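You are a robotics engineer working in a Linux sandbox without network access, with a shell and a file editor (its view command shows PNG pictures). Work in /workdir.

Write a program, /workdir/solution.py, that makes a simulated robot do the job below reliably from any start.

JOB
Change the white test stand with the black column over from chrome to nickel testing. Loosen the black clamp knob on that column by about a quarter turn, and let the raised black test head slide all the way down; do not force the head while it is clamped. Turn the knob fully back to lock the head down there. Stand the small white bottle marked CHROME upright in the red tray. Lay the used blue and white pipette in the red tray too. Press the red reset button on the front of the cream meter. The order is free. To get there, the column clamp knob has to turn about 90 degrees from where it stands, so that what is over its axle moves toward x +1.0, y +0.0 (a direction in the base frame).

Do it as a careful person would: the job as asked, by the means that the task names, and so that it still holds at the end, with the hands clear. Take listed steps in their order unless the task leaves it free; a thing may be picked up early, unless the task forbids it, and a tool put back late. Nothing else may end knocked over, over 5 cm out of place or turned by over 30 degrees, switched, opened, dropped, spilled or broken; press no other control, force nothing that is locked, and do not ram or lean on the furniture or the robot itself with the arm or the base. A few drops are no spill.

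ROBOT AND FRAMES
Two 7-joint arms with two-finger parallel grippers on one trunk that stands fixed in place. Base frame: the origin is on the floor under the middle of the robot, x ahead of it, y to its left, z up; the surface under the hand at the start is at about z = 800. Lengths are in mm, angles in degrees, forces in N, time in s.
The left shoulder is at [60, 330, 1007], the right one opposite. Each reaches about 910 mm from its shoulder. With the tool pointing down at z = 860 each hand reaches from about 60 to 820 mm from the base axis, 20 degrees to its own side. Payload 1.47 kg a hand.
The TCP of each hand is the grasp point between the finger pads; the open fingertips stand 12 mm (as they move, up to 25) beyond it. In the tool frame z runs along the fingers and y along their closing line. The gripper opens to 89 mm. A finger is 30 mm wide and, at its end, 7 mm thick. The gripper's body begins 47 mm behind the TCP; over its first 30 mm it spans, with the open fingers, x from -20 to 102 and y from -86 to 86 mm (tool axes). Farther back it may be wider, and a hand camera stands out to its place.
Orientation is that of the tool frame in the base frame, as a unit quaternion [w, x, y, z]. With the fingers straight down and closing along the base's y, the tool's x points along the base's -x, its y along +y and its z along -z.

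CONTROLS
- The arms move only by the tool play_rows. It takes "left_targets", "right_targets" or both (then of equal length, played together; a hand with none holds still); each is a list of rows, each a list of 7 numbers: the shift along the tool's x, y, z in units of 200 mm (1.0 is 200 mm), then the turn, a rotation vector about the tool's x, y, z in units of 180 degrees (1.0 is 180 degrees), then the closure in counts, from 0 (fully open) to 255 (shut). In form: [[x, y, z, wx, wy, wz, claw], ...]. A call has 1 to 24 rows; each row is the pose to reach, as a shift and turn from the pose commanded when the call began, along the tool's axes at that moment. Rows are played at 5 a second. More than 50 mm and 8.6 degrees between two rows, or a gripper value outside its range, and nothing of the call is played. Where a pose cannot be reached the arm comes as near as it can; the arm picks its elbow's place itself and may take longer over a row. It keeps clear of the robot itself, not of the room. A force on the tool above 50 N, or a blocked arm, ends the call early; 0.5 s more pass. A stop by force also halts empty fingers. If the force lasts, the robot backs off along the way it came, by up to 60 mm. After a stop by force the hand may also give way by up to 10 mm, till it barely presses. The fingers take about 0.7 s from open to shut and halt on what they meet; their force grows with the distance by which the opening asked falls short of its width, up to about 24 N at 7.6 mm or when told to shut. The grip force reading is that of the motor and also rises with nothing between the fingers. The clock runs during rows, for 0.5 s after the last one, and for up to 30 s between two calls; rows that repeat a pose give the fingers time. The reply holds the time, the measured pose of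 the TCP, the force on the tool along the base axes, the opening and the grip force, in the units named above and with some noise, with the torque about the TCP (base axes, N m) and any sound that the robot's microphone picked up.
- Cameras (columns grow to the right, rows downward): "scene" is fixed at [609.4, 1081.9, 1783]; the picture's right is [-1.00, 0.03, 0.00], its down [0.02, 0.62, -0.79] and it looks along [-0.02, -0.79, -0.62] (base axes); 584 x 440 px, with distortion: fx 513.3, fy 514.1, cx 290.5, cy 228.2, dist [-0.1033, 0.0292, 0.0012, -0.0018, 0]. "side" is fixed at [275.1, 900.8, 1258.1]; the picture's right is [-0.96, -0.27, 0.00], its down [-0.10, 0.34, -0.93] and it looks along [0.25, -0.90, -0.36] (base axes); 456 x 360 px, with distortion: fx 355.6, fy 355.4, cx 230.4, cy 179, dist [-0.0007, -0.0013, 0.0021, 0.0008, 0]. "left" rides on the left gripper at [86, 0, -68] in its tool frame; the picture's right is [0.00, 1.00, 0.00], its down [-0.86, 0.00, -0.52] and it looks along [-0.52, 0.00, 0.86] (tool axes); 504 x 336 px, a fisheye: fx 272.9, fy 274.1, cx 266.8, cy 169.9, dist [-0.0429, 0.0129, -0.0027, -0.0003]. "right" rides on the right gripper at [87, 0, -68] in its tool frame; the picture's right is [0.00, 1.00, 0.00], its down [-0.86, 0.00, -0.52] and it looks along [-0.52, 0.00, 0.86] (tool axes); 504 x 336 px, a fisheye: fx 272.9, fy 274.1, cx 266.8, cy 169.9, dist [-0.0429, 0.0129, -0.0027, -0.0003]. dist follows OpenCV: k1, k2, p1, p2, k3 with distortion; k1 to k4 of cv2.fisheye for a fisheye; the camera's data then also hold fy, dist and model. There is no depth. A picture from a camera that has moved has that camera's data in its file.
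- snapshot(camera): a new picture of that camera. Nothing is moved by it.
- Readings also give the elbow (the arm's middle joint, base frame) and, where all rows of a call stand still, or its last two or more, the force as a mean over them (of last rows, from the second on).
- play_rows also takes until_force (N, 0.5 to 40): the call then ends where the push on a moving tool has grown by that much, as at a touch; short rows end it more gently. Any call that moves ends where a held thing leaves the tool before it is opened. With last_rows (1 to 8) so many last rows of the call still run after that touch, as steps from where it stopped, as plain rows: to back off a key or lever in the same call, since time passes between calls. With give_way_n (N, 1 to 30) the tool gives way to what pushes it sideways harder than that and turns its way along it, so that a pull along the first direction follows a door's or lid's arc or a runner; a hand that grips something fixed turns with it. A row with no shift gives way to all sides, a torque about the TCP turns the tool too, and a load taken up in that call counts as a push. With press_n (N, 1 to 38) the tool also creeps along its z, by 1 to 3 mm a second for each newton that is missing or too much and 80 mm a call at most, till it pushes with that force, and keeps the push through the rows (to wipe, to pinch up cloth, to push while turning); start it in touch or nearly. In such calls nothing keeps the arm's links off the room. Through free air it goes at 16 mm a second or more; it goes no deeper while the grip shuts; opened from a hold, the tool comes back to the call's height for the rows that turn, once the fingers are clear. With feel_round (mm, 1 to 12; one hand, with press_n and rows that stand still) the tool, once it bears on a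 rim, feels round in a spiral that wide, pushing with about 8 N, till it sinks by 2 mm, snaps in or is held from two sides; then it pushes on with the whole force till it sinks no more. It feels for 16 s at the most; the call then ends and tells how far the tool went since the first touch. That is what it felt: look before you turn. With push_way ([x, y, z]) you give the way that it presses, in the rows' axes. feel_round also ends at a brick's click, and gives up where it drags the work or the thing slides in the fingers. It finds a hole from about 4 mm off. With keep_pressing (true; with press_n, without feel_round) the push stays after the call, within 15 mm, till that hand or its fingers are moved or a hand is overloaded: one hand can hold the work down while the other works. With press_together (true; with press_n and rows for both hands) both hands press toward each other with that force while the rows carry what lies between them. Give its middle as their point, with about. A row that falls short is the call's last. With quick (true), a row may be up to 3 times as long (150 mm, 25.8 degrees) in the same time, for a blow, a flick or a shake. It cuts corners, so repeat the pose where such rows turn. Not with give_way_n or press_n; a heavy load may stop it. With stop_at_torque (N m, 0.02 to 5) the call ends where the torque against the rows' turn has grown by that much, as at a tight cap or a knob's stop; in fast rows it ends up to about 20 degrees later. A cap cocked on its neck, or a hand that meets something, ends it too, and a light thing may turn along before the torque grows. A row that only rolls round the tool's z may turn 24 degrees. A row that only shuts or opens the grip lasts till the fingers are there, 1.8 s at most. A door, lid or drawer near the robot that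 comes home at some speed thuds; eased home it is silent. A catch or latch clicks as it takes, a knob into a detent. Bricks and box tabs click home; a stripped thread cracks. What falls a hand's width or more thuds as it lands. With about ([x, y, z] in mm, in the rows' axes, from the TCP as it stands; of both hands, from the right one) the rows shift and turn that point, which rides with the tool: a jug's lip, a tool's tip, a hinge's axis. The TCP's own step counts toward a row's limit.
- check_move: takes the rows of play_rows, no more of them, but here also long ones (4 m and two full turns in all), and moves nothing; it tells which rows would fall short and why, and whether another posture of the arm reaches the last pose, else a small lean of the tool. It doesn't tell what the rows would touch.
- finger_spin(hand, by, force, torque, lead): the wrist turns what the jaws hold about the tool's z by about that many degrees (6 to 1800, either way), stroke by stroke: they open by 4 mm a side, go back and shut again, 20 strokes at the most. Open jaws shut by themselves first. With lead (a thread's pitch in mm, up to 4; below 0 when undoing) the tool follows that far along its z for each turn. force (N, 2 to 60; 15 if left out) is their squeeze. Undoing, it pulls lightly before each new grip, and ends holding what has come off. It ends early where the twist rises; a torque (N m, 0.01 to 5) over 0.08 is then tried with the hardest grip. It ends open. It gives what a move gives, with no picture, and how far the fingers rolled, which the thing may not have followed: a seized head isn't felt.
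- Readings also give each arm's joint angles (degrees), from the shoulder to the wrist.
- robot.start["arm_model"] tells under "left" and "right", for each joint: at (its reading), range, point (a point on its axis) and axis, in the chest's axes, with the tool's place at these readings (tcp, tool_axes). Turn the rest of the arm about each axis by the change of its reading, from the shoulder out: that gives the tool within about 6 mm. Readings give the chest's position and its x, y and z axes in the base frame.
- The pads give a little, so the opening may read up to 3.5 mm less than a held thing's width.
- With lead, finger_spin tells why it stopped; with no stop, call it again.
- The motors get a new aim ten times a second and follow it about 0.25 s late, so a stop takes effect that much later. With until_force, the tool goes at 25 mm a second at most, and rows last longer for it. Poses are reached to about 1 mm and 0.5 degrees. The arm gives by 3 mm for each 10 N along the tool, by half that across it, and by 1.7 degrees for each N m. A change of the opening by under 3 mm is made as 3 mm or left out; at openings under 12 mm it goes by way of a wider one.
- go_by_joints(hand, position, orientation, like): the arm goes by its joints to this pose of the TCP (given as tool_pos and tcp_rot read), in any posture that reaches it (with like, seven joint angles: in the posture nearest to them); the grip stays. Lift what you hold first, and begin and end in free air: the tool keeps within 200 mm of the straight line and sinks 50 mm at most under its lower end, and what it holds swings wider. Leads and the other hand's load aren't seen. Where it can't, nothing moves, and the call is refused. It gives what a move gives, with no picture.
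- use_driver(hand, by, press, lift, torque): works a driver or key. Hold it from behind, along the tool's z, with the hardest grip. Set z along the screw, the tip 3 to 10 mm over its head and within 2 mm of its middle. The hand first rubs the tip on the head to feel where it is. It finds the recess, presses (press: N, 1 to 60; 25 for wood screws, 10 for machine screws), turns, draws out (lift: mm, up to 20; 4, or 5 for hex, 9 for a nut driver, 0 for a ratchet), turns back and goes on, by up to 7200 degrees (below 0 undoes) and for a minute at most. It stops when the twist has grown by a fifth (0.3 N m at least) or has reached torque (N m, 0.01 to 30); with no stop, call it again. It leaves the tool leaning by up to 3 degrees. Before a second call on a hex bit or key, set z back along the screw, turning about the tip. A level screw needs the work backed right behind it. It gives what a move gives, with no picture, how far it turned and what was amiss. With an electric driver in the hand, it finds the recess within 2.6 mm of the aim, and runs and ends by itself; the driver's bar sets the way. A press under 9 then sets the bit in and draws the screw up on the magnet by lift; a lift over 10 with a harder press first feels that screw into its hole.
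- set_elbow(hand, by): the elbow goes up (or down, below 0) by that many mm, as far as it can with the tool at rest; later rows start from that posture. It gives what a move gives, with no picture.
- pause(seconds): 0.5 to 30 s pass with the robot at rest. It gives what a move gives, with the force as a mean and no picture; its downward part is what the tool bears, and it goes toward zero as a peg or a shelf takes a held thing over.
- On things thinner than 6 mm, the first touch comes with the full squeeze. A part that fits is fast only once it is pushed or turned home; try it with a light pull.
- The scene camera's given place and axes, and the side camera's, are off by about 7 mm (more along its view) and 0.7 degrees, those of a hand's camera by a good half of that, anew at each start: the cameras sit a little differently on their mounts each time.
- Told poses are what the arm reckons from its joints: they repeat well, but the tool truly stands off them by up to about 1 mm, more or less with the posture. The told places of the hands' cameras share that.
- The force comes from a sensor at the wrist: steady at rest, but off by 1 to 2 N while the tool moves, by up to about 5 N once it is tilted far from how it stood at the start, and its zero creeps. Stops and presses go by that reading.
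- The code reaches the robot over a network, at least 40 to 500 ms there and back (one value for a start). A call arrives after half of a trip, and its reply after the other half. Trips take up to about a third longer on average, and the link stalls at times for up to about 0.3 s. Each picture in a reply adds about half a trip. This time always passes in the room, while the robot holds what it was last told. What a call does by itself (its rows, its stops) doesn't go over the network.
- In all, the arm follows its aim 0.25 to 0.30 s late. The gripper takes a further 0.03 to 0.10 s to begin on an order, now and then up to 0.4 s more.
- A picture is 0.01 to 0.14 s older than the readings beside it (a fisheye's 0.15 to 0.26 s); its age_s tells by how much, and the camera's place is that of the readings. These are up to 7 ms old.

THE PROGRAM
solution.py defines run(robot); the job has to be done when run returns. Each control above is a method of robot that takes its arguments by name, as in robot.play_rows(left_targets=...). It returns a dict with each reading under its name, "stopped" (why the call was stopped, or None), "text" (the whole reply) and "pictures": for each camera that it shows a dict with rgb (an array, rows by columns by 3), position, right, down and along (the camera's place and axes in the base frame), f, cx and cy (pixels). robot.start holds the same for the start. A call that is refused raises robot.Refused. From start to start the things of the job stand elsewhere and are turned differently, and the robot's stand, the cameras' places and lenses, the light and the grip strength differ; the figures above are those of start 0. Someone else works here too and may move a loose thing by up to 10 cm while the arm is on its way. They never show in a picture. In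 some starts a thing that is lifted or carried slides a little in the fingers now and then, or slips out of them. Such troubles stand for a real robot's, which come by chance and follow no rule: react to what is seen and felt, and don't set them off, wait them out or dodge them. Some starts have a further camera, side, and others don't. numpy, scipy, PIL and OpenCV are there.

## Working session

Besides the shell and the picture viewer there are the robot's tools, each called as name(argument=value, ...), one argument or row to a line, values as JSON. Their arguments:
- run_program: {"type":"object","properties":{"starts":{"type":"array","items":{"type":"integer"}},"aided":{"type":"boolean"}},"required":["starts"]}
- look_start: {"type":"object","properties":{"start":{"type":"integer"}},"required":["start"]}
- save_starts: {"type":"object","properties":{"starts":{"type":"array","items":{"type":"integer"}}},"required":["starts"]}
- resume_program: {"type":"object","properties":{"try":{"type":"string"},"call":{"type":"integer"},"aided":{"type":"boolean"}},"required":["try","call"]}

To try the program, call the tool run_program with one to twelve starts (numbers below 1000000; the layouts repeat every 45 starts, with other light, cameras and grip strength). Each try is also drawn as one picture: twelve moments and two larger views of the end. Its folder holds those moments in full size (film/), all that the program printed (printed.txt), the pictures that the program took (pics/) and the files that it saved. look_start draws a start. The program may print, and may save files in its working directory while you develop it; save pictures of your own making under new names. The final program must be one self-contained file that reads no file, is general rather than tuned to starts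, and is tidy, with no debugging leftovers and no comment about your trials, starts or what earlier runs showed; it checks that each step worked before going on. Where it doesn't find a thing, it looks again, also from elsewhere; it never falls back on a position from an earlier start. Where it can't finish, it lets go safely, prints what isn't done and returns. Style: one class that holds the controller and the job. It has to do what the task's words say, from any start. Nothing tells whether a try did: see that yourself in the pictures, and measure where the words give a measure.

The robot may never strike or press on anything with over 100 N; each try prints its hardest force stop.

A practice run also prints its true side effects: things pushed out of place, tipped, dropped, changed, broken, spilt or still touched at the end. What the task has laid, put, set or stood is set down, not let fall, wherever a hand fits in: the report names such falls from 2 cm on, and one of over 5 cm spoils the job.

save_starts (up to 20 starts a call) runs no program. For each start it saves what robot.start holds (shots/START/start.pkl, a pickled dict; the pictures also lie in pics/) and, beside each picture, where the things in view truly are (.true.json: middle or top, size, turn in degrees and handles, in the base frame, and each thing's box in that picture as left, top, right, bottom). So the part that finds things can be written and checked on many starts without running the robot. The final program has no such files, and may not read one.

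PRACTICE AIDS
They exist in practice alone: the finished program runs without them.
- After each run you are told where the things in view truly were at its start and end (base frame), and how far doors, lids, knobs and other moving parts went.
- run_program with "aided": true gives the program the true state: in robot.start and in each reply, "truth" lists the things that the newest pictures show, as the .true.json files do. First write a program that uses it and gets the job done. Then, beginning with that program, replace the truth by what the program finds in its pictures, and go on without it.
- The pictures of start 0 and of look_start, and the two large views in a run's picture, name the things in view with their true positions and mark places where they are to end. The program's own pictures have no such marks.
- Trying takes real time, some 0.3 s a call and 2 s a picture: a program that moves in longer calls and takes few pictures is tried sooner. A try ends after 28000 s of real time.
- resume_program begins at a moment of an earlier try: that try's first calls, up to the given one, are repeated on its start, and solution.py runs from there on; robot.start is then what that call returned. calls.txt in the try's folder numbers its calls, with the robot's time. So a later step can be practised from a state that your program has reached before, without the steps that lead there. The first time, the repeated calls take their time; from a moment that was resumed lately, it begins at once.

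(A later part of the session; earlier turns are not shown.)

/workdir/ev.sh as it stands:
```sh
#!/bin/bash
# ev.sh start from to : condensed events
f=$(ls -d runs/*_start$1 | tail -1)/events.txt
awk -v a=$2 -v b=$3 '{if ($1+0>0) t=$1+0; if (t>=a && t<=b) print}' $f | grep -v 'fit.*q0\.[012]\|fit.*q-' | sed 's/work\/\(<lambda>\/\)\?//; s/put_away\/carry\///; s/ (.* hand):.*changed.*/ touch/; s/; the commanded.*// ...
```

run_program(
  starts=[79,81,82,84,85,87,88,125,128,131],
)

```text
start 79: the program ran to its end; ended at 336 s after 147 calls; force stops 0; side effects: none; picture: runs/028_start79/film.png
truly, at the start (base frame, mm): column clamp knob middle [751.0, -174.0, 1007.0], turned to 0.0 degrees (shut 0.0, open 180.0); test head middle [670.0, -237.0, 1019.0], slid to 90.0 (shut 0.0, open 100.0); chrome electrolyte bottle middle [297.0, -395.0, 847.0], turned -105.0 degrees; reject tray top [359.0, 250.0, 804.0], turned 171.0 degrees; pipette middle [310.0, -143.0, 810.0], turned -63.0 degrees; bottle cap middle [452.0, -280.0, 888.0], turned -123.0 degrees; test cell middle [613.0, -254.0, 971.0], slid to -2.0 (shut -2.0, open 4.0); bottle cap middle [297.0, -395.0, 888.0], turned -105.0 degrees; nickel electrolyte bottle middle [452.0, -280.0, 847.0], turned -123.0 degrees; pipette plunger middle [368.0, -253.0, 811.0], slid to -0.0 (shut 0.0, open 15.0); list key middle [535.0, 63.0, 879.0], slid to -0.0 (shut 0.0, open 2.0); end point knob middle [525.0, 31.0, 863.0], turned to 0.0 degrees (shut -60.0, open 60.0); mode key middle [533.0, 63.0, 857.0], slid to -0.0 (shut 0.0, open 2.0); balance knob middle [524.0, -33.0, 865.0], turned to 0.0 degrees (shut -120.0, open 120.0); spanner middle [582.0, -229.0, 856.0], turned -82.0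 degrees; rubber pad middle [575.0, -238.0, 845.0], turned -90.0 degrees
truly, at the end (base frame, mm): column clamp knob middle [752.0, -174.0, 913.0], turned to 0.0 degrees (shut 0.0, open 180.0); test head middle [670.0, -237.0, 925.0], slid to -3.9 (shut 0.0, open 100.0); chrome electrolyte bottle middle [292.0, 212.0, 851.0], turned -25.0 degrees; reject tray top [359.0, 250.0, 804.0], turned 171.0 degrees; pipette middle [346.0, 258.0, 815.0], turned -41.0 degrees; reset button middle [524.0, -7.0, 860.0], slid to -0.0 (shut 0.0, open 2.0); bottle cap middle [292.0, 212.0, 892.0], turned -25.0 degrees; bottle cap middle [452.0, -280.0, 888.0], turned -123.0 degrees; anvil middle [378.0, -750.0, 1129.0], slid to -0.0 (shut -30.0, open 35.0); reject tray middle [359.0, 250.0, 830.0], turned 171.0 degrees; waste beaker middle [435.0, -446.0, 831.0], turned -140.0 degrees; water beaker middle [440.0, -384.0, 831.0], turned -138.0 degrees; diamond indenter middle [378.0, -750.0, 1256.0], slid to -0.0 (shut 0.0, open 5.0); handwheel middle [374.0, -750.0, 1009.0], turned to -0.0 degrees (shut -1350.0, open 1560.0); nickel electrolyte bottle middle [452.0, -280.0, 847.0], turned -123.0 degrees
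truly, parts that move: column clamp knob turns from 0 (shut) to 180 (open) degrees: 0 at the start, 0 to 90.3 on the way, 0 at the end; test head slides from 0 (shut) to 100 (open) mm: 90 at the start, -4.1 to 90 on the way, -3.9 at the end; test cell slides from -2 (shut) to 4 (open) mm: -2 at the start, -2 to 4 on the way, 3.9 at the end; pipette plunger slides from 0 (shut) to 15 (open) mm: -0 at the start, -0 to -0 on the way, -0 at the end; list key slides from 0 (shut) to 2 (open) mm: -0 at the start, -0 to -0 on the way, -0 at the end; end point knob turns from -60 (shut) to 60 (open) degrees: 0 at the start, 0 to 0 on the way, 0 at the end; mode key slides from 0 (shut) to 2 (open) mm: -0 at the start, -0 to -0 on the way, -0 at the end; balance knob turns from -120 (shut) to 120 (open) degrees: 0 at the start, 0 to 0 on the way, 0 at the end
The changeover is done.

start 81: the program ran to its end; ended at 407 s after 190 calls; force stops 0; side effects: none; picture: runs/028_start81/film.png
truly, at the start (base frame, mm): column clamp knob middle [801.0, -174.0, 1007.0], turned to 0.0 degrees (shut 0.0, open 180.0); test head middle [720.0, -237.0, 1019.0], slid to 90.0 (shut 0.0, open 100.0); chrome electrolyte bottle middle [628.0, -508.0, 847.0], turned -69.0 degrees; reject tray top [381.0, 145.0, 804.0], turned 90.0 degrees; pipette middle [440.0, -58.0, 810.0], turned 171.0 degrees; bottle cap middle [502.0, -280.0, 888.0], turned -123.0 degrees; end point knob middle [575.0, 31.0, 863.0], turned to 0.0 degrees (shut -60.0, open 60.0); balance knob middle [574.0, -33.0, 865.0], turned to 0.0 degrees (shut -120.0, open 120.0); reject tray middle [381.0, 145.0, 830.0], turned 90.0 degrees; pipette plunger middle [318.0, -38.0, 811.0], slid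 to -0.0 (shut 0.0, open 15.0); test cell middle [663.0, -254.0, 971.0], slid to -2.0 (shut -2.0, open 4.0); nickel electrolyte bottle middle [502.0, -280.0, 847.0], turned -123.0 degrees
truly, at the end (base frame, mm): column clamp knob middle [801.0, -174.0, 913.0], turned to 0.0 degrees (shut 0.0, open 180.0); test head middle [720.0, -237.0, 925.0], slid to -4.0 (shut 0.0, open 100.0); chrome electrolyte bottle middle [333.0, 74.0, 851.0], turned -29.0 degrees; reject tray top [381.0, 145.0, 804.0], turned 90.0 degrees; pipette middle [389.0, 132.0, 814.0], turned 123.0 degrees; reset button middle [574.0, -7.0, 860.0], slid to -0.0 (shut 0.0, open 2.0); pipette plunger middle [322.0, 236.0, 815.0], slid to -0.0 (shut 0.0, open 15.0); anvil middle [428.0, -750.0, 1129.0], slid to -0.0 (shut -30.0, open 35.0); bottle cap middle [502.0, -280.0, 888.0], turned -123.0 degrees; bottle cap middle [333.0, 74.0, 892.0], turned -29.0 degrees; diamond indenter middle [428.0, -750.0, 1256.0], slid to -0.0 (shut 0.0, open 5.0)
truly, parts that move: column clamp knob turns from 0 (shut) to 180 (open) degrees: 0 at the start, 0 to 89.9 on the way, 0 at the end; test head slides from 0 (shut) to 100 (open) mm: 90 at the start, -4.1 to 90 on the way, -4 at the end; end point knob turns from -60 (shut) to 60 (open) degrees: 0 at the start, 0 to 0 on the way, 0 at the end; balance knob turns from -120 (shut) to 120 (open) degrees: 0 at the start, 0 to 0 on the way, 0 at the end; pipette plunger slides from 0 (shut) to 15 (open) mm: -0 at the start, -0 to -0 on the way, -0 at the end; test cell slides from -2 (shut) to 4 (open) mm: -2 at the start, -2 to 4 on the way, 3.9 at the end; right tilt foot turns from 0 (shut) to 95 (open) degrees: -0 at the start, -0 to -0 on the way, -0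 at the end; anvil slides from -30 (shut) to 35 (open) mm: -0 at the start, -0 to -0 on the way, -0 at the end
Could not lay the pipette in the tray yet: the pipette slipped out of the fingers
The changeover is done.

start 82: the program ran to its end; ended at 602 s after 242 calls; force stops 0; side effects: none; picture: runs/028_start82/film.png
truly, at the start (base frame, mm): column clamp knob middle [851.0, -74.0, 1007.0], turned to 0.0 degrees (shut 0.0, open 180.0); test head middle [770.0, -137.0, 1019.0], slid to 90.0 (shut 0.0, open 100.0); chrome electrolyte bottle middle [422.0, -273.0, 847.0], turned -94.0 degrees; reject tray top [539.0, 462.0, 804.0], turned 10.0 degrees; pipette middle [431.0, -21.0, 810.0], turned 136.0 degrees; bottle cap middle [422.0, -273.0, 888.0], turned -94.0 degrees; bottle cap middle [552.0, -180.0, 888.0], turned -123.0 degrees; nickel electrolyte bottle middle [552.0, -180.0, 847.0], turned -123.0 degrees; test cell middle [713.0, -154.0, 971.0], slid to -2.0 (shut -2.0, open 4.0); pipette plunger middle [342.0, 65.0, 811.0], slid to -0.0 (shut 0.0, open 15.0); water beaker middle [540.0, -284.0, 831.0], turned -138.0 degrees
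truly, at the end (base frame, mm): column clamp knob middle [851.0, -74.0, 913.0], turned to 0.0 degrees (shut 0.0, open 180.0); test head middle [770.0, -137.0, 925.0], slid to -3.5 (shut 0.0, open 100.0); chrome electrolyte bottle middle [477.0, 403.0, 851.0], turned -96.0 degrees; reject tray top [539.0, 462.0, 804.0], turned 10.0 degrees; pipette middle [552.0, 456.0, 814.0], turned 157.0 degrees; reset button middle [625.0, 93.0, 860.0], slid to -0.0 (shut 0.0, open 2.0); anvil middle [478.0, -650.0, 1129.0], slid to -0.0 (shut -30.0, open 35.0); bottle cap middle [477.0, 403.0, 892.0], turned -96.0 degrees; diamond indenter middle [478.0, -650.0, 1256.0], slid to -0.0 (shut 0.0, open 5.0); handwheel middle [474.0, -650.0, 1009.0], turned to -0.0 degrees (shut -1350.0, open 1560.0); pipette plunger middle [438.0, 503.0, 815.0], slid to -0.0 (shut 0.0, open 15.0)
truly, parts that move: column clamp knob turns from 0 (shut) to 180 (open) degrees: 0 at the start, 0 to 90.2 on the way, 0 at the end; test head slides from 0 (shut) to 100 (open) mm: 90 at the start, -3.5 to 90 on the way, -3.5 at the end; test cell slides from -2 (shut) to 4 (open) mm: -2 at the start, -2 to 3.5 on the way, 3.5 at the end; pipette plunger slides from 0 (shut) to 15 (open) mm: -0 at the start, -0 to -0 on the way, -0 at the end; anvil slides from -30 (shut) to 35 (open) mm: -0 at the start, -0 to -0 on the way, -0 at the end; diamond indenter slides from 0 (shut) to 5 (open) mm: -0 at the start, -0 to -0 on the way, -0 at the end; handwheel turns from -1350 (shut) to 1560 (open) degrees: -0 at the start, -0 to -0 on the way, -0 at the end; end point knob turns from -60 (shut) to 60 (open) degrees: 0 at the start, 0 to 0 on the way, 0 at the end
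Could not lower the test head and lock it yet: the test head did not come to its lower stop
The changeover is done.

start 84: the program ran to its end; ended at 344 s after 149 calls; force stops 0; side effects: none; picture: runs/028_start84/film.png
truly, at the start (base frame, mm): column clamp knob middle [801.0, -74.0, 1007.0], turned to 0.0 degrees (shut 0.0, open 180.0); test head middle [720.0, -137.0, 1019.0], slid to 90.0 (shut 0.0, open 100.0); chrome electrolyte bottle middle [587.0, -395.0, 847.0], turned -76.0 degrees; reject tray top [447.0, 321.0, 804.0], turned 91.0 degrees; pipette middle [406.0, 49.0, 810.0], turned 41.0 degrees; bottle cap middle [502.0, -180.0, 888.0], turned -123.0 degrees; test cell middle [663.0, -154.0, 971.0], slid to -2.0 (shut -2.0, open 4.0); end point knob middle [575.0, 131.0, 863.0], turned to 0.0 degrees (shut -60.0, open 60.0); nickel electrolyte bottle middle [502.0, -180.0, 847.0], turned -123.0 degrees; balance knob middle [574.0, 67.0, 865.0], turned to 0.0 degrees (shut -120.0, open 120.0); pipette plunger middle [500.0, 130.0, 811.0], slid to -0.0 (shut 0.0, open 15.0); water beaker middle [490.0, -284.0, 831.0], turned -138.0 degrees; reject tray middle [447.0, 321.0, 830.0], turned 91.0 degrees; right tilt foot middle [577.0, 57.0, 819.0], turned to -0.0 degrees (shut 0.0, open 95.0); spanner middle [632.0, -129.0, 856.0], turned -82.0 degrees; waste beaker middle [485.0, -346.0, 831.0], turned -140.0 degrees
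truly, at the end (base frame, mm): column clamp knob middle [801.0, -74.0, 913.0], turned to 0.0 degrees (shut 0.0, open 180.0); test head middle [720.0, -137.0, 925.0], slid to -4.0 (shut 0.0, open 100.0); chrome electrolyte bottle middle [409.0, 251.0, 851.0], turned -16.0 degrees; reject tray top [447.0, 321.0, 804.0], turned 91.0 degrees; pipette middle [456.0, 307.0, 814.0], turned 124.0 degrees; reset button middle [575.0, 93.0, 860.0], slid to -0.0 (shut 0.0, open 2.0); anvil middle [428.0, -650.0, 1129.0], slid to -0.0 (shut -30.0, open 35.0); diamond indenter middle [428.0, -650.0, 1256.0], slid to -0.0 (shut 0.0, open 5.0); bottle cap middle [409.0, 251.0, 892.0], turned -16.0 degrees; handwheel middle [424.0, -650.0, 1009.0], turned to -0.0 degrees (shut -1350.0, open 1560.0); pipette plunger middle [387.0, 410.0, 815.0], slid to -0.0 (shut 0.0, open 15.0); reject tray middle [447.0, 321.0, 830.0], turned 91.0 degrees
truly, parts that move: column clamp knob turns from 0 (shut) to 180 (open) degrees: 0 at the start, 0 to 90.1 on the way, 0 at the end; test head slides from 0 (shut) to 100 (open) mm: 90 at the start, -4.1 to 90 on the way, -4 at the end; test cell slides from -2 (shut) to 4 (open) mm: -2 at the start, -2 to 4 on the way, 4 at the end; end point knob turns from -60 (shut) to 60 (open) degrees: 0 at the start, 0 to 0 on the way, 0 at the end; balance knob turns from -120 (shut) to 120 (open) degrees: 0 at the start, 0 to 0 on the way, 0 at the end; pipette plunger slides from 0 (shut) to 15 (open) mm: -0 at the start, -0 to -0 on the way, -0 at the end; right tilt foot turns from 0 (shut) to 95 (open) degrees: -0 at the start, -0 to -0 on the way, -0 at the end; anvil slides from -30 (shut) to 35 (open) mm: -0 at the start, -0 to -0 on the way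, -0 at the end
The changeover is done.

start 85: the program ran to its end; ended at 334 s after 151 calls; force stops 0; side effects: none; picture: runs/028_start85/film.png
truly, at the start (base frame, mm): column clamp knob middle [801.0, -124.0, 1007.0], turned to 0.0 degrees (shut 0.0, open 180.0); test head middle [720.0, -187.0, 1019.0], slid to 90.0 (shut 0.0, open 100.0); chrome electrolyte bottle middle [507.0, -78.0, 847.0], turned -135.0 degrees; reject tray top [380.0, 262.0, 804.0], turned -92.0 degrees; pipette middle [355.0, -67.0, 810.0], turned 75.0 degrees; bottle cap middle [502.0, -230.0, 888.0], turned -123.0 degrees; bottle cap middle [507.0, -78.0, 888.0], turned -135.0 degrees; test cell middle [663.0, -204.0, 971.0], slid to -2.0 (shut -2.0, open 4.0); nickel electrolyte bottle middle [502.0, -230.0, 847.0], turned -123.0 degrees; reject tray middle [380.0, 262.0, 830.0], turned -92.0 degrees; pipette plunger middle [387.0, 52.0, 811.0], slid to -0.0 (shut 0.0, open 15.0); water beaker middle [490.0, -334.0, 831.0], turned -138.0 degrees; end point knob middle [575.0, 81.0, 863.0], turned to 0.0 degrees (shut -60.0, open 60.0); balance knob middle [574.0, 17.0, 865.0], turned to 0.0 degrees (shut -120.0, open 120.0); spanner middle [632.0, -179.0, 856.0], turned -82.0 degrees; rubber pad middle [625.0, -188.0, 845.0], turned -90.0 degrees
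truly, at the end (base frame, mm): column clamp knob middle [801.0, -124.0, 913.0], turned to 0.0 degrees (shut 0.0, open 180.0); test head middle [720.0, -187.0, 925.0], slid to -4.0 (shut 0.0, open 100.0); chrome electrolyte bottle middle [353.0, 182.0, 851.0], turned -175.0 degrees; reject tray top [380.0, 262.0, 804.0], turned -92.0 degrees; pipette middle [387.0, 248.0, 815.0], turned 120.0 degrees; reset button middle [574.0, 43.0, 860.0], slid to -0.0 (shut 0.0, open 2.0); pipette plunger middle [324.0, 355.0, 815.0], slid to -0.0 (shut 0.0, open 15.0); bottle cap middle [353.0, 182.0, 892.0], turned -175.0 degrees; anvil middle [428.0, -700.0, 1129.0], slid to -0.0 (shut -30.0, open 35.0); diamond indenter middle [428.0, -700.0, 1256.0], slid to -0.0 (shut 0.0, open 5.0); handwheel middle [424.0, -700.0, 1009.0], turned to -0.0 degrees (shut -1350.0, open 1560.0); reject tray middle [380.0, 262.0, 830.0], turned -92.0 degrees
truly, parts that move: column clamp knob turns from 0 (shut) to 180 (open) degrees: 0 at the start, 0 to 90.4 on the way, 0 at the end; test head slides from 0 (shut) to 100 (open) mm: 90 at the start, -4.1 to 90 on the way, -4 at the end; test cell slides from -2 (shut) to 4 (open) mm: -2 at the start, -2 to 4 on the way, 4 at the end; pipette plunger slides from 0 (shut) to 15 (open) mm: -0 at the start, -0 to -0 on the way, -0 at the end; end point knob turns from -60 (shut) to 60 (open) degrees: 0 at the start, 0 to 0 on the way, 0 at the end; balance knob turns from -120 (shut) to 120 (open) degrees: 0 at the start, 0 to 0 on the way, 0 at the end; right tilt foot turns from 0 (shut) to 95 (open) degrees: -0 at the start, -0 to -0 on the way, -0 at the end; anvil slides from -30 (shut) to 35 (open) mm: -0 at the start, -0 to -0 on the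 way, -0 at the end
The changeover is done.

start 87: the program ran to its end; ended at 454 s after 199 calls; force stops 0; side effects: none; picture: runs/028_start87/film.png
truly, at the start (base frame, mm): column clamp knob middle [751.0, -74.0, 1007.0], turned to 0.0 degrees (shut 0.0, open 180.0); test head middle [670.0, -136.0, 1019.0], slid to 90.0 (shut 0.0, open 100.0); chrome electrolyte bottle middle [293.0, -324.0, 847.0], turned -34.0 degrees; reject tray top [373.0, 421.0, 804.0], turned -92.0 degrees; pipette middle [363.0, -81.0, 810.0], turned -159.0 degrees; bottle cap middle [452.0, -180.0, 888.0], turned -123.0 degrees; test cell middle [613.0, -154.0, 971.0], slid to -2.0 (shut -2.0, open 4.0); nickel electrolyte bottle middle [452.0, -180.0, 847.0], turned -123.0 degrees; bottle cap middle [293.0, -324.0, 888.0], turned -34.0 degrees; spanner middle [582.0, -129.0, 856.0], turned -82.0 degrees; balance knob middle [524.0, 67.0, 865.0], turned to 0.0 degrees (shut -120.0, open 120.0); pipette plunger middle [248.0, -126.0, 811.0], slid to -0.0 (shut 0.0, open 15.0); rubber pad middle [575.0, -138.0, 845.0], turned -90.0 degrees; water beaker middle [440.0, -283.0, 831.0], turned -138.0 degrees; right tilt foot middle [527.0, 57.0, 819.0], turned to -0.0 degrees (shut 0.0, open 95.0); clip lever middle [609.0, -3.0, 842.0], turned to -0.0 degrees (shut 0.0, open 26.0)
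truly, at the end (base frame, mm): column clamp knob middle [751.0, -75.0, 913.0], turned to -0.0 degrees (shut 0.0, open 180.0); test head middle [670.0, -137.0, 925.0], slid to -4.0 (shut 0.0, open 100.0); chrome electrolyte bottle middle [338.0, 339.0, 851.0], turned 96.0 degrees; reject tray top [373.0, 421.0, 804.0], turned -91.0 degrees; pipette middle [380.0, 409.0, 815.0], turned 120.0 degrees; reset button middle [524.0, 93.0, 860.0], slid to -0.0 (shut 0.0, open 2.0); bottle cap middle [338.0, 339.0, 892.0], turned 96.0 degrees; anvil middle [378.0, -650.0, 1129.0], slid to -0.0 (shut -30.0, open 35.0); diamond indenter middle [378.0, -650.0, 1256.0], slid to -0.0 (shut 0.0, open 5.0); handwheel middle [374.0, -650.0, 1009.0], turned to -0.0 degrees (shut -1350.0, open 1560.0); pipette plunger middle [318.0, 516.0, 815.0], slid to -0.0 (shut 0.0, open 15.0); reject tray middle [373.0, 421.0, 830.0], turned -91.0 degrees; waste beaker middle [435.0, -346.0, 831.0], turned -140.0 degrees; water beaker middle [440.0, -283.0, 831.0], turned -138.0 degrees; bottle cap middle [452.0, -180.0, 888.0], turned -123.0 degrees
truly, parts that move: column clamp knob turns from 0 (shut) to 180 (open) degrees: 0 at the start, 0 to 90.5 on the way, -0 at the end; test head slides from 0 (shut) to 100 (open) mm: 90 at the start, -4.1 to 90 on the way, -4 at the end; test cell slides from -2 (shut) to 4 (open) mm: -2 at the start, -2 to 4 on the way, 3.9 at the end; balance knob turns from -120 (shut) to 120 (open) degrees: 0 at the start, 0 to 0 on the way, 0 at the end; pipette plunger slides from 0 (shut) to 15 (open) mm: -0 at the start, -0 to -0 on the way, -0 at the end; right tilt foot turns from 0 (shut) to 95 (open) degrees: -0 at the start, -0 to -0 on the way, -0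 at the end; clip lever turns from 0 (shut) to 26 (open) degrees: -0 at the start, -0 to -0 on the way, -0 at the end; stop key slides from 0 (shut) to 2 (open) mm: -0 at the start, -0 to -0 on the way, -0 at the end
Could not lay the pipette in the tray yet: the pipette slipped out of the fingers
The changeover is done.

start 88: the program ran to its end; ended at 343 s after 149 calls; force stops 0; side effects: none; picture: runs/028_start88/film.png
truly, at the start (base frame, mm): column clamp knob middle [801.0, -124.0, 1007.0], turned to 0.0 degrees (shut 0.0, open 180.0); test head middle [720.0, -186.0, 1019.0], slid to 90.0 (shut 0.0, open 100.0); chrome electrolyte bottle middle [629.0, -350.0, 847.0], turned 6.0 degrees; reject tray top [415.0, 375.0, 804.0], turned -178.0 degrees; pipette middle [370.0, 13.0, 810.0], turned -28.0 degrees; bottle cap middle [502.0, -230.0, 888.0], turned -123.0 degrees; end point knob middle [575.0, 82.0, 863.0], turned to 0.0 degrees (shut -60.0, open 60.0); test cell middle [663.0, -204.0, 971.0], slid to -2.0 (shut -2.0, open 4.0); balance knob middle [574.0, 17.0, 865.0], turned to 0.0 degrees (shut -120.0, open 120.0); reject tray middle [415.0, 375.0, 830.0], turned -178.0 degrees
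truly, at the end (base frame, mm): column clamp knob middle [801.0, -124.0, 913.0], turned to 0.0 degrees (shut 0.0, open 180.0); test head middle [720.0, -187.0, 925.0], slid to -4.1 (shut 0.0, open 100.0); chrome electrolyte bottle middle [366.0, 325.0, 851.0], turned 32.0 degrees; reject tray top [415.0, 375.0, 804.0], turned -178.0 degrees; pipette middle [400.0, 382.0, 814.0], turned -30.0 degrees; reset button middle [574.0, 43.0, 860.0], slid to -0.0 (shut 0.0, open 2.0); bottle cap middle [366.0, 325.0, 892.0], turned 32.0 degrees; anvil middle [428.0, -700.0, 1129.0], slid to -0.0 (shut -30.0, open 35.0); diamond indenter middle [428.0, -700.0, 1256.0], slid to -0.0 (shut 0.0, open 5.0); reject tray middle [415.0, 375.0, 830.0], turned -178.0 degrees; handwheel middle [424.0, -700.0, 1009.0], turned to -0.0 degrees (shut -1350.0, open 1560.0)
truly, parts that move: column clamp knob turns from 0 (shut) to 180 (open) degrees: 0 at the start, 0 to 90 on the way, 0 at the end; test head slides from 0 (shut) to 100 (open) mm: 90 at the start, -4.1 to 90 on the way, -4.1 at the end; end point knob turns from -60 (shut) to 60 (open) degrees: 0 at the start, 0 to 0 on the way, 0 at the end; test cell slides from -2 (shut) to 4 (open) mm: -2 at the start, -2 to 4 on the way, 4 at the end; balance knob turns from -120 (shut) to 120 (open) degrees: 0 at the start, 0 to 0 on the way, 0 at the end; pipette plunger slides from 0 (shut) to 15 (open) mm: -0 at the start, -0 to -0 on the way, -0 at the end; anvil slides from -30 (shut) to 35 (open) mm: -0 at the start, -0 to -0 on the way, -0 at the end; diamond indenter slides from 0 (shut) to 5 (open) mm: -0 at the start, -0 to -0 on the way, -0 at the end
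The changeover is done.

start 125: the program ran to its end; ended at 320 s after 147 calls; force stops 0; side effects: none; picture: runs/028_start125/film.png
truly, at the start (base frame, mm): column clamp knob middle [751.0, -74.0, 1007.0], turned to 0.0 degrees (shut 0.0, open 180.0); test head middle [670.0, -136.0, 1019.0], slid to 90.0 (shut 0.0, open 100.0); chrome electrolyte bottle middle [455.0, -478.0, 847.0], turned 121.0 degrees; reject tray top [346.0, 308.0, 804.0], turned 91.0 degrees; pipette middle [323.0, 99.0, 810.0], turned 2.0 degrees; test cell middle [613.0, -154.0, 971.0], slid to -2.0 (shut -2.0, open 4.0); bottle cap middle [452.0, -180.0, 888.0], turned -123.0 degrees; end point knob middle [525.0, 132.0, 863.0], turned to 0.0 degrees (shut -60.0, open 60.0); balance knob middle [524.0, 67.0, 865.0], turned to 0.0 degrees (shut -120.0, open 120.0); nickel electrolyte bottle middle [452.0, -180.0, 847.0], turned -123.0 degrees; pipette plunger middle [447.0, 104.0, 811.0], slid to -0.0 (shut 0.0, open 15.0); spanner middle [582.0, -129.0, 856.0], turned -82.0 degrees; right tilt foot middle [527.0, 57.0, 819.0], turned to -0.0 degrees (shut 0.0, open 95.0); reject tray middle [346.0, 308.0, 830.0], turned 91.0 degrees
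truly, at the end (base frame, mm): column clamp knob middle [751.0, -74.0, 913.0], turned to 0.0 degrees (shut 0.0, open 180.0); test head middle [670.0, -137.0, 925.0], slid to -3.8 (shut 0.0, open 100.0); chrome electrolyte bottle middle [325.0, 226.0, 851.0], turned -24.0 degrees; reject tray top [346.0, 308.0, 804.0], turned 91.0 degrees; pipette middle [337.0, 319.0, 815.0], turned -57.0 degrees; reset button middle [524.0, 93.0, 860.0], slid to -0.0 (shut 0.0, open 2.0); anvil middle [378.0, -650.0, 1129.0], slid to -0.0 (shut -30.0, open 35.0); bottle cap middle [325.0, 226.0, 892.0], turned -24.0 degrees; handwheel middle [374.0, -650.0, 1009.0], turned to -0.0 degrees (shut -1350.0, open 1560.0); reject tray middle [346.0, 308.0, 830.0], turned 91.0 degrees; waste beaker middle [435.0, -346.0, 831.0], turned -140.0 degrees; water beaker middle [440.0, -283.0, 831.0], turned -138.0 degrees; bottle cap middle [452.0, -180.0, 888.0], turned -123.0 degrees; pipette plunger middle [405.0, 215.0, 815.0], slid to -0.0 (shut 0.0, open 15.0)
truly, parts that move: column clamp knob turns from 0 (shut) to 180 (open) degrees: 0 at the start, 0 to 89.6 on the way, 0 at the end; test head slides from 0 (shut) to 100 (open) mm: 90 at the start, -4.1 to 90 on the way, -3.8 at the end; test cell slides from -2 (shut) to 4 (open) mm: -2 at the start, -2 to 4 on the way, 3.7 at the end; end point knob turns from -60 (shut) to 60 (open) degrees: 0 at the start, 0 to 0 on the way, 0 at the end; balance knob turns from -120 (shut) to 120 (open) degrees: 0 at the start, 0 to 0 on the way, 0 at the end; pipette plunger slides from 0 (shut) to 15 (open) mm: -0 at the start, -0 to -0 on the way, -0 at the end; right tilt foot turns from 0 (shut) to 95 (open) degrees: -0 at the start,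 -0 to -0 on the way, -0 at the end; anvil slides from -30 (shut) to 35 (open) mm: -0 at the start, -0 to -0 on the way, -0 at the end
The changeover is done.

start 128: the program ran to its end; ended at 333 s after 154 calls; force stops 0; side effects: none; picture: runs/028_start128/film.png
truly, at the start (base frame, mm): column clamp knob middle [801.0, -124.0, 1007.0], turned to 0.0 degrees (shut 0.0, open 180.0); test head middle [720.0, -186.0, 1019.0], slid to 90.0 (shut 0.0, open 100.0); chrome electrolyte bottle middle [468.0, -62.0, 847.0], turned -150.0 degrees; reject tray top [415.0, 304.0, 804.0], turned 87.0 degrees; pipette middle [371.0, -74.0, 810.0], turned -83.0 degrees; diamond indenter middle [428.0, -700.0, 1256.0], slid to -0.0 (shut 0.0, open 5.0); anvil middle [428.0, -700.0, 1129.0], slid to -0.0 (shut -30.0, open 35.0); handwheel middle [424.0, -700.0, 1009.0], turned to -0.0 degrees (shut -1350.0, open 1560.0); bottle cap middle [468.0, -62.0, 888.0], turned -150.0 degrees; end point knob middle [575.0, 82.0, 863.0], turned to 0.0 degrees (shut -60.0, open 60.0)
truly, at the end (base frame, mm): column clamp knob middle [801.0, -124.0, 913.0], turned to -0.0 degrees (shut 0.0, open 180.0); test head middle [720.0, -186.0, 925.0], slid to -4.1 (shut 0.0, open 100.0); chrome electrolyte bottle middle [379.0, 225.0, 851.0], turned -30.0 degrees; reject tray top [415.0, 304.0, 804.0], turned 87.0 degrees; pipette middle [408.0, 316.0, 814.0], turned -61.0 degrees; reset button middle [574.0, 43.0, 860.0], slid to -0.0 (shut 0.0, open 2.0); bottle cap middle [379.0, 225.0, 892.0], turned -30.0 degrees; anvil middle [428.0, -700.0, 1129.0], slid to -0.0 (shut -30.0, open 35.0); diamond indenter middle [428.0, -700.0, 1256.0], slid to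 -0.0 (shut 0.0, open 5.0); handwheel middle [424.0, -700.0, 1009.0], turned to -0.0 degrees (shut -1350.0, open 1560.0); reject tray middle [415.0, 304.0, 830.0], turned 87.0 degrees
truly, parts that move: column clamp knob turns from 0 (shut) to 180 (open) degrees: 0 at the start, 0 to 90 on the way, -0 at the end; test head slides from 0 (shut) to 100 (open) mm: 90 at the start, -4.1 to 90 on the way, -4.1 at the end; diamond indenter slides from 0 (shut) to 5 (open) mm: -0 at the start, -0 to -0 on the way, -0 at the end; anvil slides from -30 (shut) to 35 (open) mm: -0 at the start, -0 to -0 on the way, -0 at the end; handwheel turns from -1350 (shut) to 1560 (open) degrees: -0 at the start, -0 to -0 on the way, -0 at the end; end point knob turns from -60 (shut) to 60 (open) degrees: 0 at the start, 0 to 0 on the way, 0 at the end; pipette plunger slides from 0 (shut) to 15 (open) mm: -0 at the start, -0 to -0 on the way, -0 at the end; test cell slides from -2 (shut) to 4 (open) mm: -2 at the start, -2 to 4 on the way, 4 at the end
The changeover is done.

start 131: the program ran to its end; ended at 438 s after 193 calls; force stops 0; side effects: none; picture: runs/028_start131/film.png
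truly, at the start (base frame, mm): column clamp knob middle [851.0, -74.0, 1007.0], turned to 0.0 degrees (shut 0.0, open 180.0); test head middle [770.0, -137.0, 1019.0], slid to 90.0 (shut 0.0, open 100.0); chrome electrolyte bottle middle [557.0, -448.0, 847.0], turned 140.0 degrees; reject tray top [445.0, 351.0, 804.0], turned -94.0 degrees; pipette middle [431.0, 39.0, 810.0], turned -72.0 degrees; bottle cap middle [552.0, -180.0, 888.0], turned -123.0 degrees; end point knob middle [625.0, 131.0, 863.0], turned to 0.0 degrees (shut -60.0, open 60.0); balance knob middle [624.0, 67.0, 865.0], turned to 0.0 degrees (shut -120.0, open 120.0); pipette plunger middle [469.0, -79.0, 811.0], slid to -0.0 (shut 0.0, open 15.0); reject tray middle [445.0, 351.0, 830.0], turned -94.0 degrees; right tilt foot middle [627.0, 57.0, 819.0], turned to -0.0 degrees (shut 0.0, open 95.0); nickel electrolyte bottle middle [552.0, -180.0, 847.0], turned -123.0 degrees; test cell middle [713.0, -154.0, 971.0], slid to -2.0 (shut -2.0, open 4.0)
truly, at the end (base frame, mm): column clamp knob middle [851.0, -74.0, 913.0], turned to 0.0 degrees (shut 0.0, open 180.0); test head middle [770.0, -137.0, 925.0], slid to -3.8 (shut 0.0, open 100.0); chrome electrolyte bottle middle [407.0, 276.0, 851.0], turned -140.0 degrees; reject tray top [445.0, 351.0, 804.0], turned -94.0 degrees; pipette middle [438.0, 363.0, 814.0], turned -62.0 degrees; reset button middle [625.0, 93.0, 860.0], slid to -0.0 (shut 0.0, open 2.0); bottle cap middle [407.0, 276.0, 892.0], turned -140.0 degrees; anvil middle [478.0, -650.0, 1129.0], slid to -0.0 (shut -30.0, open 35.0); diamond indenter middle [478.0, -650.0, 1256.0], slid to -0.0 (shut 0.0, open 5.0); handwheel middle [474.0, -650.0, 1009.0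], turned to -0.0 degrees (shut -1350.0, open 1560.0); reject tray middle [445.0, 351.0, 830.0], turned -94.0 degrees
truly, parts that move: column clamp knob turns from 0 (shut) to 180 (open) degrees: 0 at the start, 0 to 90.2 on the way, 0 at the end; test head slides from 0 (shut) to 100 (open) mm: 90 at the start, -4.3 to 90 on the way, -3.8 at the end; end point knob turns from -60 (shut) to 60 (open) degrees: 0 at the start, 0 to 0 on the way, 0 at the end; balance knob turns from -120 (shut) to 120 (open) degrees: 0 at the start, 0 to 0 on the way, 0 at the end; pipette plunger slides from 0 (shut) to 15 (open) mm: -0 at the start, -0 to -0 on the way, -0 at the end; right tilt foot turns from 0 (shut) to 95 (open) degrees: -0 at the start, -0 to -0 on the way, -0 at the end; test cell slides from -2 (shut) to 4 (open) mm: -2 at the start, -2 to 4 on the way, 3.8 at the end; anvil slides from -30 (shut) to 35 (open) mm: -0 at the start, -0 to -0 on the way, -0 at the end
Could not lay the pipette in the tray yet: no hand can come at the pipette
The changeover is done.
```

```bash
cd /workdir && ./ev.sh 82 250 600 | head -80; echo ------; ./ev.sh 131 70 220 | head -60
```

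```text
 252.4 follow r 4 [ 725.9 -40. 1096.7] F [ 0.4 0. -0.2] w 88.9 
 252.4 look 22 right attempt/change_head/find_knob [ 725.9 -40. 1096.7]
 255.2 follow r 5 [ 801.7 -57.4 1050.7] F [-0.2 0. -0.1] w 88.9 
 255.2 look 23 right attempt/change_head/find_knob [ 801.7 -57.4 1050.7]
 258.2 follow r 6 [ 786.3 -57.8 1007.7] F [ 0. -0.3 -0.4] w 88.9 
 258.2 look 24 right attempt/change_head/find_knob [ 786.3 -57.8 1007.7]
 fit n3 [ 851.1 -73.2 1006.8 -0.2 0. ] q0.83
 261.1 grip r 1 [ 786.3 -57.8 1007.7] F [ 0.3 -0.4 -0.2] w 40.5 
 262.5 follow r 1 [ 791.4 -55.6 1006.4] F [-0.1 0.2 -0.1] w 40.5 
 265.2 follow r 7 [ 841.6 -63.9 1007.5] F [ 0.1 -0.1 -0.1] w 40.5 
 267.1 grip r 1 [ 841.5 -63.9 1007.3] F [0. 0.1 0. ] w 23.1 
 271.3 turn_knob r 15 [ 844.5 -64. 1014.3] F [0.2 0. 1.7] w 23.1 
 273.0 grip r 1 [ 845.1 -64. 1013.7] F [ 0.3 -0.1 -0.3] w 40.5 k45 M-0.03 
 276.2 follow r 10 [ 840.9 -65. 1006.6] F [ 0.5 -0.4 -0.2] w 40.5 k45 M-0.03 
 278.1 grip r 1 [ 840.9 -64.9 1006.8] F [0.6 0.2 0.6] w 22.4 k45 M-0.05 
 282.3 turn_knob r 15 [ 844. -64. 1011.9] F [-1.1 -0.2 -5.2] w 22.4 k45 M0.03 
 286.4 feel r 15 [ 843.8 -64.2 1003.1] F [-1.3 -0.1 -4.4] w 22.4 k90 M0.04 
 291.6 feel r 17 [843.9 -64.1 935.2] F [-0.8 0.2 -4.7] w 22.4 k90 M0.01 
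 293.1 feel r 22 [843.9 -64.1 934.8] F [-1. 0. -4.6] w 22.4 k90 M0.03 stopped in row 3 touch
 294.6 follow r 1 [844.1 -64. 933.8] F [-4.1 -0.8 -4. ] w 22.4 k90 M0.05 
 296.0 follow r 1 [844.1 -64. 933.8] F [-4.4 -0.7 -3.9] w 22.4 k90 M0.04 
 297.6 follow r 1 [843.8 -63.9 932.9] F [-4.4 -1. -4. ] w 22.4 k90 M0.04 
 299.0 follow r 1 [844. -64.1 931.8] F [-4.4 -0.5 -3.7] w 22.4 k90 M0.08 
 300.5 follow r 1 [844.1 -63.9 930.6] F [-4.6 -1. -4.2] w 22.4 k90 M-0.01 
 301.9 follow r 1 [844.1 -63.9 929.6] F [-4.7 -0.9 -4. ] w 22.4 k90 M0.01 
 303.4 follow r 1 [844.1 -63.9 929. ] F [-4.6 -0.9 -4. ] w 22.4 k90 M0.02 
 304.9 follow r 1 [844.1 -64.1 928.1] F [-4.8 -0.9 -3.9] w 22.4 k90 M0.03 
 307.7 grip r 1 [843.9 -64.1 926.8] F [-0.1 -0.5 -0.3] w 40.0 k90 M-0.06 
 310.1 follow r 6 [802.7 -54.3 968.2] F [ 0.1 -0.3 -0.5] w 40.0 k90 M-0.06 
 312.8 follow r 7 [ 725.2 -40.5 1156.5] F [ 0.3 -0.3 -0.4] w 40.0 k90 M-0.05 
 316.5 grip l 1 [ 169.9 400.1 1149.7] F [-0.4 0.3 0.1] w 88.9 k90 M-0.07 
 320.1 follow r 12 [ 170.2 -399.3 1148.8] F [-0.1 -0.8 -0.5] w 40.0 k90 M0.00 
 322.0 grip r 1 [ 170.2 -399.3 1148.8] F [-0.1 -0.6 -0.4] w 88.9 k90 M0.01 
 325.6 follow l 12 [ 360.7 200.5 1150.2] F [-0.2 0.1 -0.1] w 88.9 k90 M-0.02 
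 329.5 follow l 13 [ 329.4 150. 1180.1] F [-0.8 0.1 0. ] w 88.9 k90 M-0.12 
 329.5 look 25 left attempt/take_stock/survey [ 329.4 150. 1180.1]
 335.2 follow l 22 [ 432.3 149.3 1103.3] F [-2.7 -0.3 0.2] w 88.9 k90 M-0.35 
 337.1 follow l 3 [ 441.6 150.2 1097.3] F [-2.6 -0.8 0.1] w 88.9 k90 M-0.34 
 337.1 look 26 left attempt/take_stock/survey [ 441.6 150.2 1097.3]
 341.0 follow l 11 [ 442.2 420.4 1097.4] F [-2.6 -0.5 0.2] w 88.9 k90 M-0.34 
 341.0 look 27 left attempt/take_stock/survey [ 442.2 420.4 1097.4]
 345.9 follow l 15 [ 360.6 199.6 1150.6] F [-0.4 0.1 0.1] w 88.9 k90 M-0.05 
 349.5 follow l 12 [ 170.8 400.6 1149.4] F [-0.1 0.3 -0.1] w 88.9 k90 M-0.02 
 353.2 follow r 12 [ 359.9 -200.9 1150.9] F [ 0.2 -0.8 -0.5] w 88.9 k90 M0.06 
 356.6 follow r 11 [ 330.2 -349.8 1180.8] F [ 0.3 -0.3 -0.7] w 88.9 k90 M0.03 
 356.6 look 28 right attempt/take_stock/survey [ 330.2 -349.8 1180.8]
 360.8 follow r 12 [ 330. -49.7 1179.9] F [ 0.3 -0.2 -1. ] w 88.9 k90 M0.05 
 360.8 look 29 right attempt/take_stock/survey [ 330. -49.7 1179.9]
 366.6 follow r 22 [ 428.2 -58.8 1106.7] F [ 0.2 -0.3 -0.5] w 88.9 k90 M-0.03 
 368.6 follow r 4 [ 441.3 -60.1 1097.3] F [ 0. -0.5 -0.7] w 88.9 k90 M-0.06 
 368.6 look 30 right attempt/take_stock/survey [ 441.3 -60.1 1097.3]
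 372.7 follow r 12 [ 441.3 -340.2 1097.4] F [ 0.3 -0.5 -0.7] w 88.9 k90 M-0.03 
 372.7 look 31 right attempt/take_stock/survey [ 441.3 -340.2 1097.4]
 fit n7 [538.8 461.2 800. 9.5 0. ] q0.80
 fit n7 [566.5 502.4 800. 99.4 0. ] q0.32
 fit n7 [566.5 502.4 800. 99.4 0. ] q0.32
 fit n7 [507.2 474.6 804. 158.1 0. ] q0.39
 fit n7 [507.2 474.7 804. 158. 0. ] q0.39
 fit n7 [507.2 474.6 804. 158.2 0. ] q0.39
 fit n7 [507.3 474.7 804. 158. 0. ] q0.39
 fit n7 [508.9 474.8 802.3 156. 5.1] q0.38
 fit n7 [508.5 475.2 800.1 157.1 0.6] q0.39
 fit n7 [ 552.3 -180.2 800. 0. 0. ] q0.59
 fit n7 [477.3 402.4 804. 0. 0. ] q0.74
 382.2 follow r 15 [ 359.9 -199.9 1149.5] F [ 0.2 -0.6 -0.6] w 88.9 k90 M0.05 
 387.1 follow r 12 [ 169.7 -400.1 1148.9] F [ 0.2 -0.3 -0.9] w 88.9 k90 M0.05 
 390.8 follow l 12 [ 359.4 199.7 1150.9] F [-0.3 0.1 0. ] w 88.9 k90 M-0.04 
 394.7 follow l 13 [ 290.3 189.9 1200.3] F [-0.8 -0.2 0. ] w 88.9 k90 M-0.12 
 394.7 look 32 left attempt/take_stock/survey [ 290.3 189.9 1200.3]
 400.4 follow l 22 [ 392.6 190.3 1123.9] F [-2.6 -0.4 0.5] w 88.9 k90 M-0.32 
 402.3 follow l 3 [ 401.1 189.7 1116.6] F [-2.3 -0.3 0.3] w 88.9 k90 M-0.27 
 402.3 look 33 left attempt/take_stock/survey [ 401.1 189.7 1116.6]
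 406.5 follow l 12 [ 401.2 460.1 1116.2] F [-2.4 -0.6 0.5] w 88.9 k90 M-0.29 
 406.5 look 34 left attempt/take_stock/survey [ 401.2 460.1 1116.2]
 411.2 follow l 15 [ 360.6 199.5 1150. ] F [-0.5 0.2 0.5] w 88.9 k90 M-0.09 
 416.1 follow l 12 [ 170.1 400.7 1150.6] F [-0.3 0.2 0. ] w 88.9 k90 M-0.06 
 419.7 follow r 12 [ 360.7 -200.9 1149.8] F [ 0.4 -0.4 -0.8] w 88.9 k90 M0.08 
 423.2 follow r 11 [ 289.3 -310.2 1200.1] F [ 0.1 -0.1 -0.6] w 88.9 k90 M0.02 
 423.2 look 35 right attempt/take_stock/survey [ 289.3 -310.2 1200.1]
 427.6 follow r 13 [ 290.9 -9.8 1200.6] F [ 0.6 -0.3 -0.6] w 88.9 k90 M0.08 
------
 75.9 follow r 15 [ 359.7 -199.9 1150. ] F [0.1 0.2 0.2] w 88.8 
 80.5 follow r 12 [ 169.4 -399.2 1149.4] F [ 0.2 0.2 -0.1] w 88.8 
 84.0 follow l 12 [ 359.8 199.8 1151. ] F [-0.1 0.3 0.2] w 88.8 
 85.7 grip l 1 [ 359.7 199.9 1151. ] F [-0.1 0.4 0. ] w 29.6 
 89.3 follow l 13 [445.7 -5.7 913.6] F [0. 0. 0.1] w 29.6 
 89.3 look 9 left attempt/pick/close_in/locate [445.7 -5.7 913.6]
 fit n1 [445.1 -5.9 800. 288.2 0. ] q0.87
 90.8 follow l 1 [444.6 -5.3 904.4] F [0.2 0.1 0. ] w 29.6 
 92.8 feel l 6 [445. -6.5 882.2] F [ 0.1 -0.1 0. ] w 29.6 
 92.8 look 10 left attempt/pick/close_in/locate [445. -6.5 882.2]
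 95.1 follow l 5 [ 445.1 -6.8 1020.2] F [0.1 0.1 0.1] w 29.6 
 95.1 look 11 left attempt/pick/close_in/locate [ 445.1 -6.8 1020.2]
 fit n1 [684.3 350.7 800. 85.2 0. ] q0.74
 fit n1 [521.7 -53. 800. 93.6 0. ] q0.71
 fit n1 [684.1 349.8 800. 85.2 0. ] q0.74
 fit n1 [684.9 350.5 800. 267.2 0. ] q0.75
 98.9 follow l 11 [ 361.1 199.4 1150.3] F [-0.1 0.1 -0.1] w 29.6 
 102.4 follow l 12 [ 170.3 400.9 1150.2] F [ 0. -0.1 0.1] w 29.6 
 105.9 follow r 12 [ 360.2 -199.2 1149.9] F [ 0.1 -0.1 0. ] w 88.8 
 107.8 grip r 1 [ 360.1 -199.3 1149.9] F [ 0.1 0.2 -0.1] w 29.6 
 111.2 follow r 12 [ 169.5 -399.3 1150.6] F [0.2 0. 0.1] w 29.6 
 114.7 follow l 12 [ 359.7 199.9 1149.3] F [-0.3 0.1 -0.1] w 29.6 
 118.2 follow l 12 [ 170.2 400.4 1150.5] F [ 0.2 -0.1 0. ] w 29.6 
 121.7 follow r 12 [ 359.1 -199.7 1149.6] F [0.1 0.1 0.2] w 29.6 
 123.4 grip l 1 [ 170.2 400.5 1150.4] F [ 0. -0.1 0. ] w 88.8 
 126.9 follow r 12 [ 170.2 -399.9 1150.7] F [ 0.3 -0.1 0.1] w 29.6 
 128.5 grip r 1 [ 170.3 -399.8 1150.7] F [0.3 0.1 0.1] w 88.3 
 132.0 follow l 12 [ 360.8 200. 1150. ] F [ 0. 0. -0.2] w 88.8 
 135.7 follow l 13 [ 330.3 150.1 1180.2] F [ 0. -0.2 0.2] w 88.8 
 135.7 look 12 left attempt/take_stock/survey [ 330.3 150.1 1180.2]
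 140.9 follow l 22 [ 432.2 150. 1103.5] F [ 0. -0.7 0.5] w 88.8 
 142.6 follow l 3 [ 442.1 149.6 1097.7] F [ 0. -0.6 0.3] w 88.8 
 142.6 look 13 left attempt/take_stock/survey [ 442.1 149.6 1097.7]
 146.2 follow l 12 [ 441.1 420.1 1096.7] F [-0.1 -0.5 0.4] w 88.8 
 146.2 look 14 left attempt/take_stock/survey [ 441.1 420.1 1096.7]
 150.5 follow l 15 [ 359.2 199.6 1149.1] F [ 0.1 -0.2 -0.1] w 88.8 
 153.9 follow l 12 [ 170.1 400.2 1150.4] F [ 0.1 -0.1 -0.2] w 88.8 
 157.4 follow r 12 [ 360.7 -200.8 1151. ] F [0.2 0.2 0.2] w 88.3 
 160.7 follow r 11 [ 328.8 -349.6 1178.8] F [0.2 0.1 0. ] w 88.3 
 160.7 look 15 right attempt/take_stock/survey [ 328.8 -349.6 1178.8]
 164.3 follow r 12 [ 329.2 -50.4 1179.4] F [ 0.2 -0.1 0. ] w 88.8 
 164.3 look 16 right attempt/take_stock/survey [ 329.2 -50.4 1179.4]
 169.6 follow r 22 [ 423.8 -58.4 1109.8] F [ 0.1 -0.2 0.1] w 88.8 
 171.6 follow r 5 [ 441.9 -59.4 1096.5] F [0.2 0.1 0.3] w 88.3 
 171.6 look 17 right attempt/take_stock/survey [ 441.9 -59.4 1096.5]
 175.3 follow r 12 [ 443. -340.6 1096.1] F [0.1 0. 0.4] w 88.3 
 175.3 look 18 right attempt/take_stock/survey [ 443. -340.6 1096.1]
 fit n7 [444.5 350.6 800. 86.3 0. ] q0.79
 fit n7 [444.5 350.7 800. 86.3 0. ] q0.79
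 fit n7 [407. 318.4 800. 176.4 0. ] q0.42
 fit n7 [522. -51.6 800. 93.7 0. ] q0.72
 fit n7 [522. -51.6 800. 93.7 0. ] q0.72
 fit n7 [522. -52.3 800. 273.7 0. ] q0.73
 fit n7 [ 557.8 -448.1 800. 0. 0. ] q0.69
 fit n7 [ 552.2 -179.6 800. 0. 0. ] q0.59
 181.1 follow r 15 [ 359.8 -199.9 1150.2] F [0.3 0.2 0.2] w 88.3 
 185.7 follow r 12 [ 171.2 -400.6 1150. ] F [0.2 0.1 0.2] w 88.3 
 189.1 follow l 12 [ 360.4 200.2 1148.9] F [-0.3 -0.1 -0.1] w 88.8 
 190.8 grip l 1 [ 360.3 200.3 1148.9] F [-0.3 0. -0.1] w 29.6 
 195.9 follow l 22 [ 495.3 -11.9 1023.6] F [0. 0. 0.] w 29.6 
```

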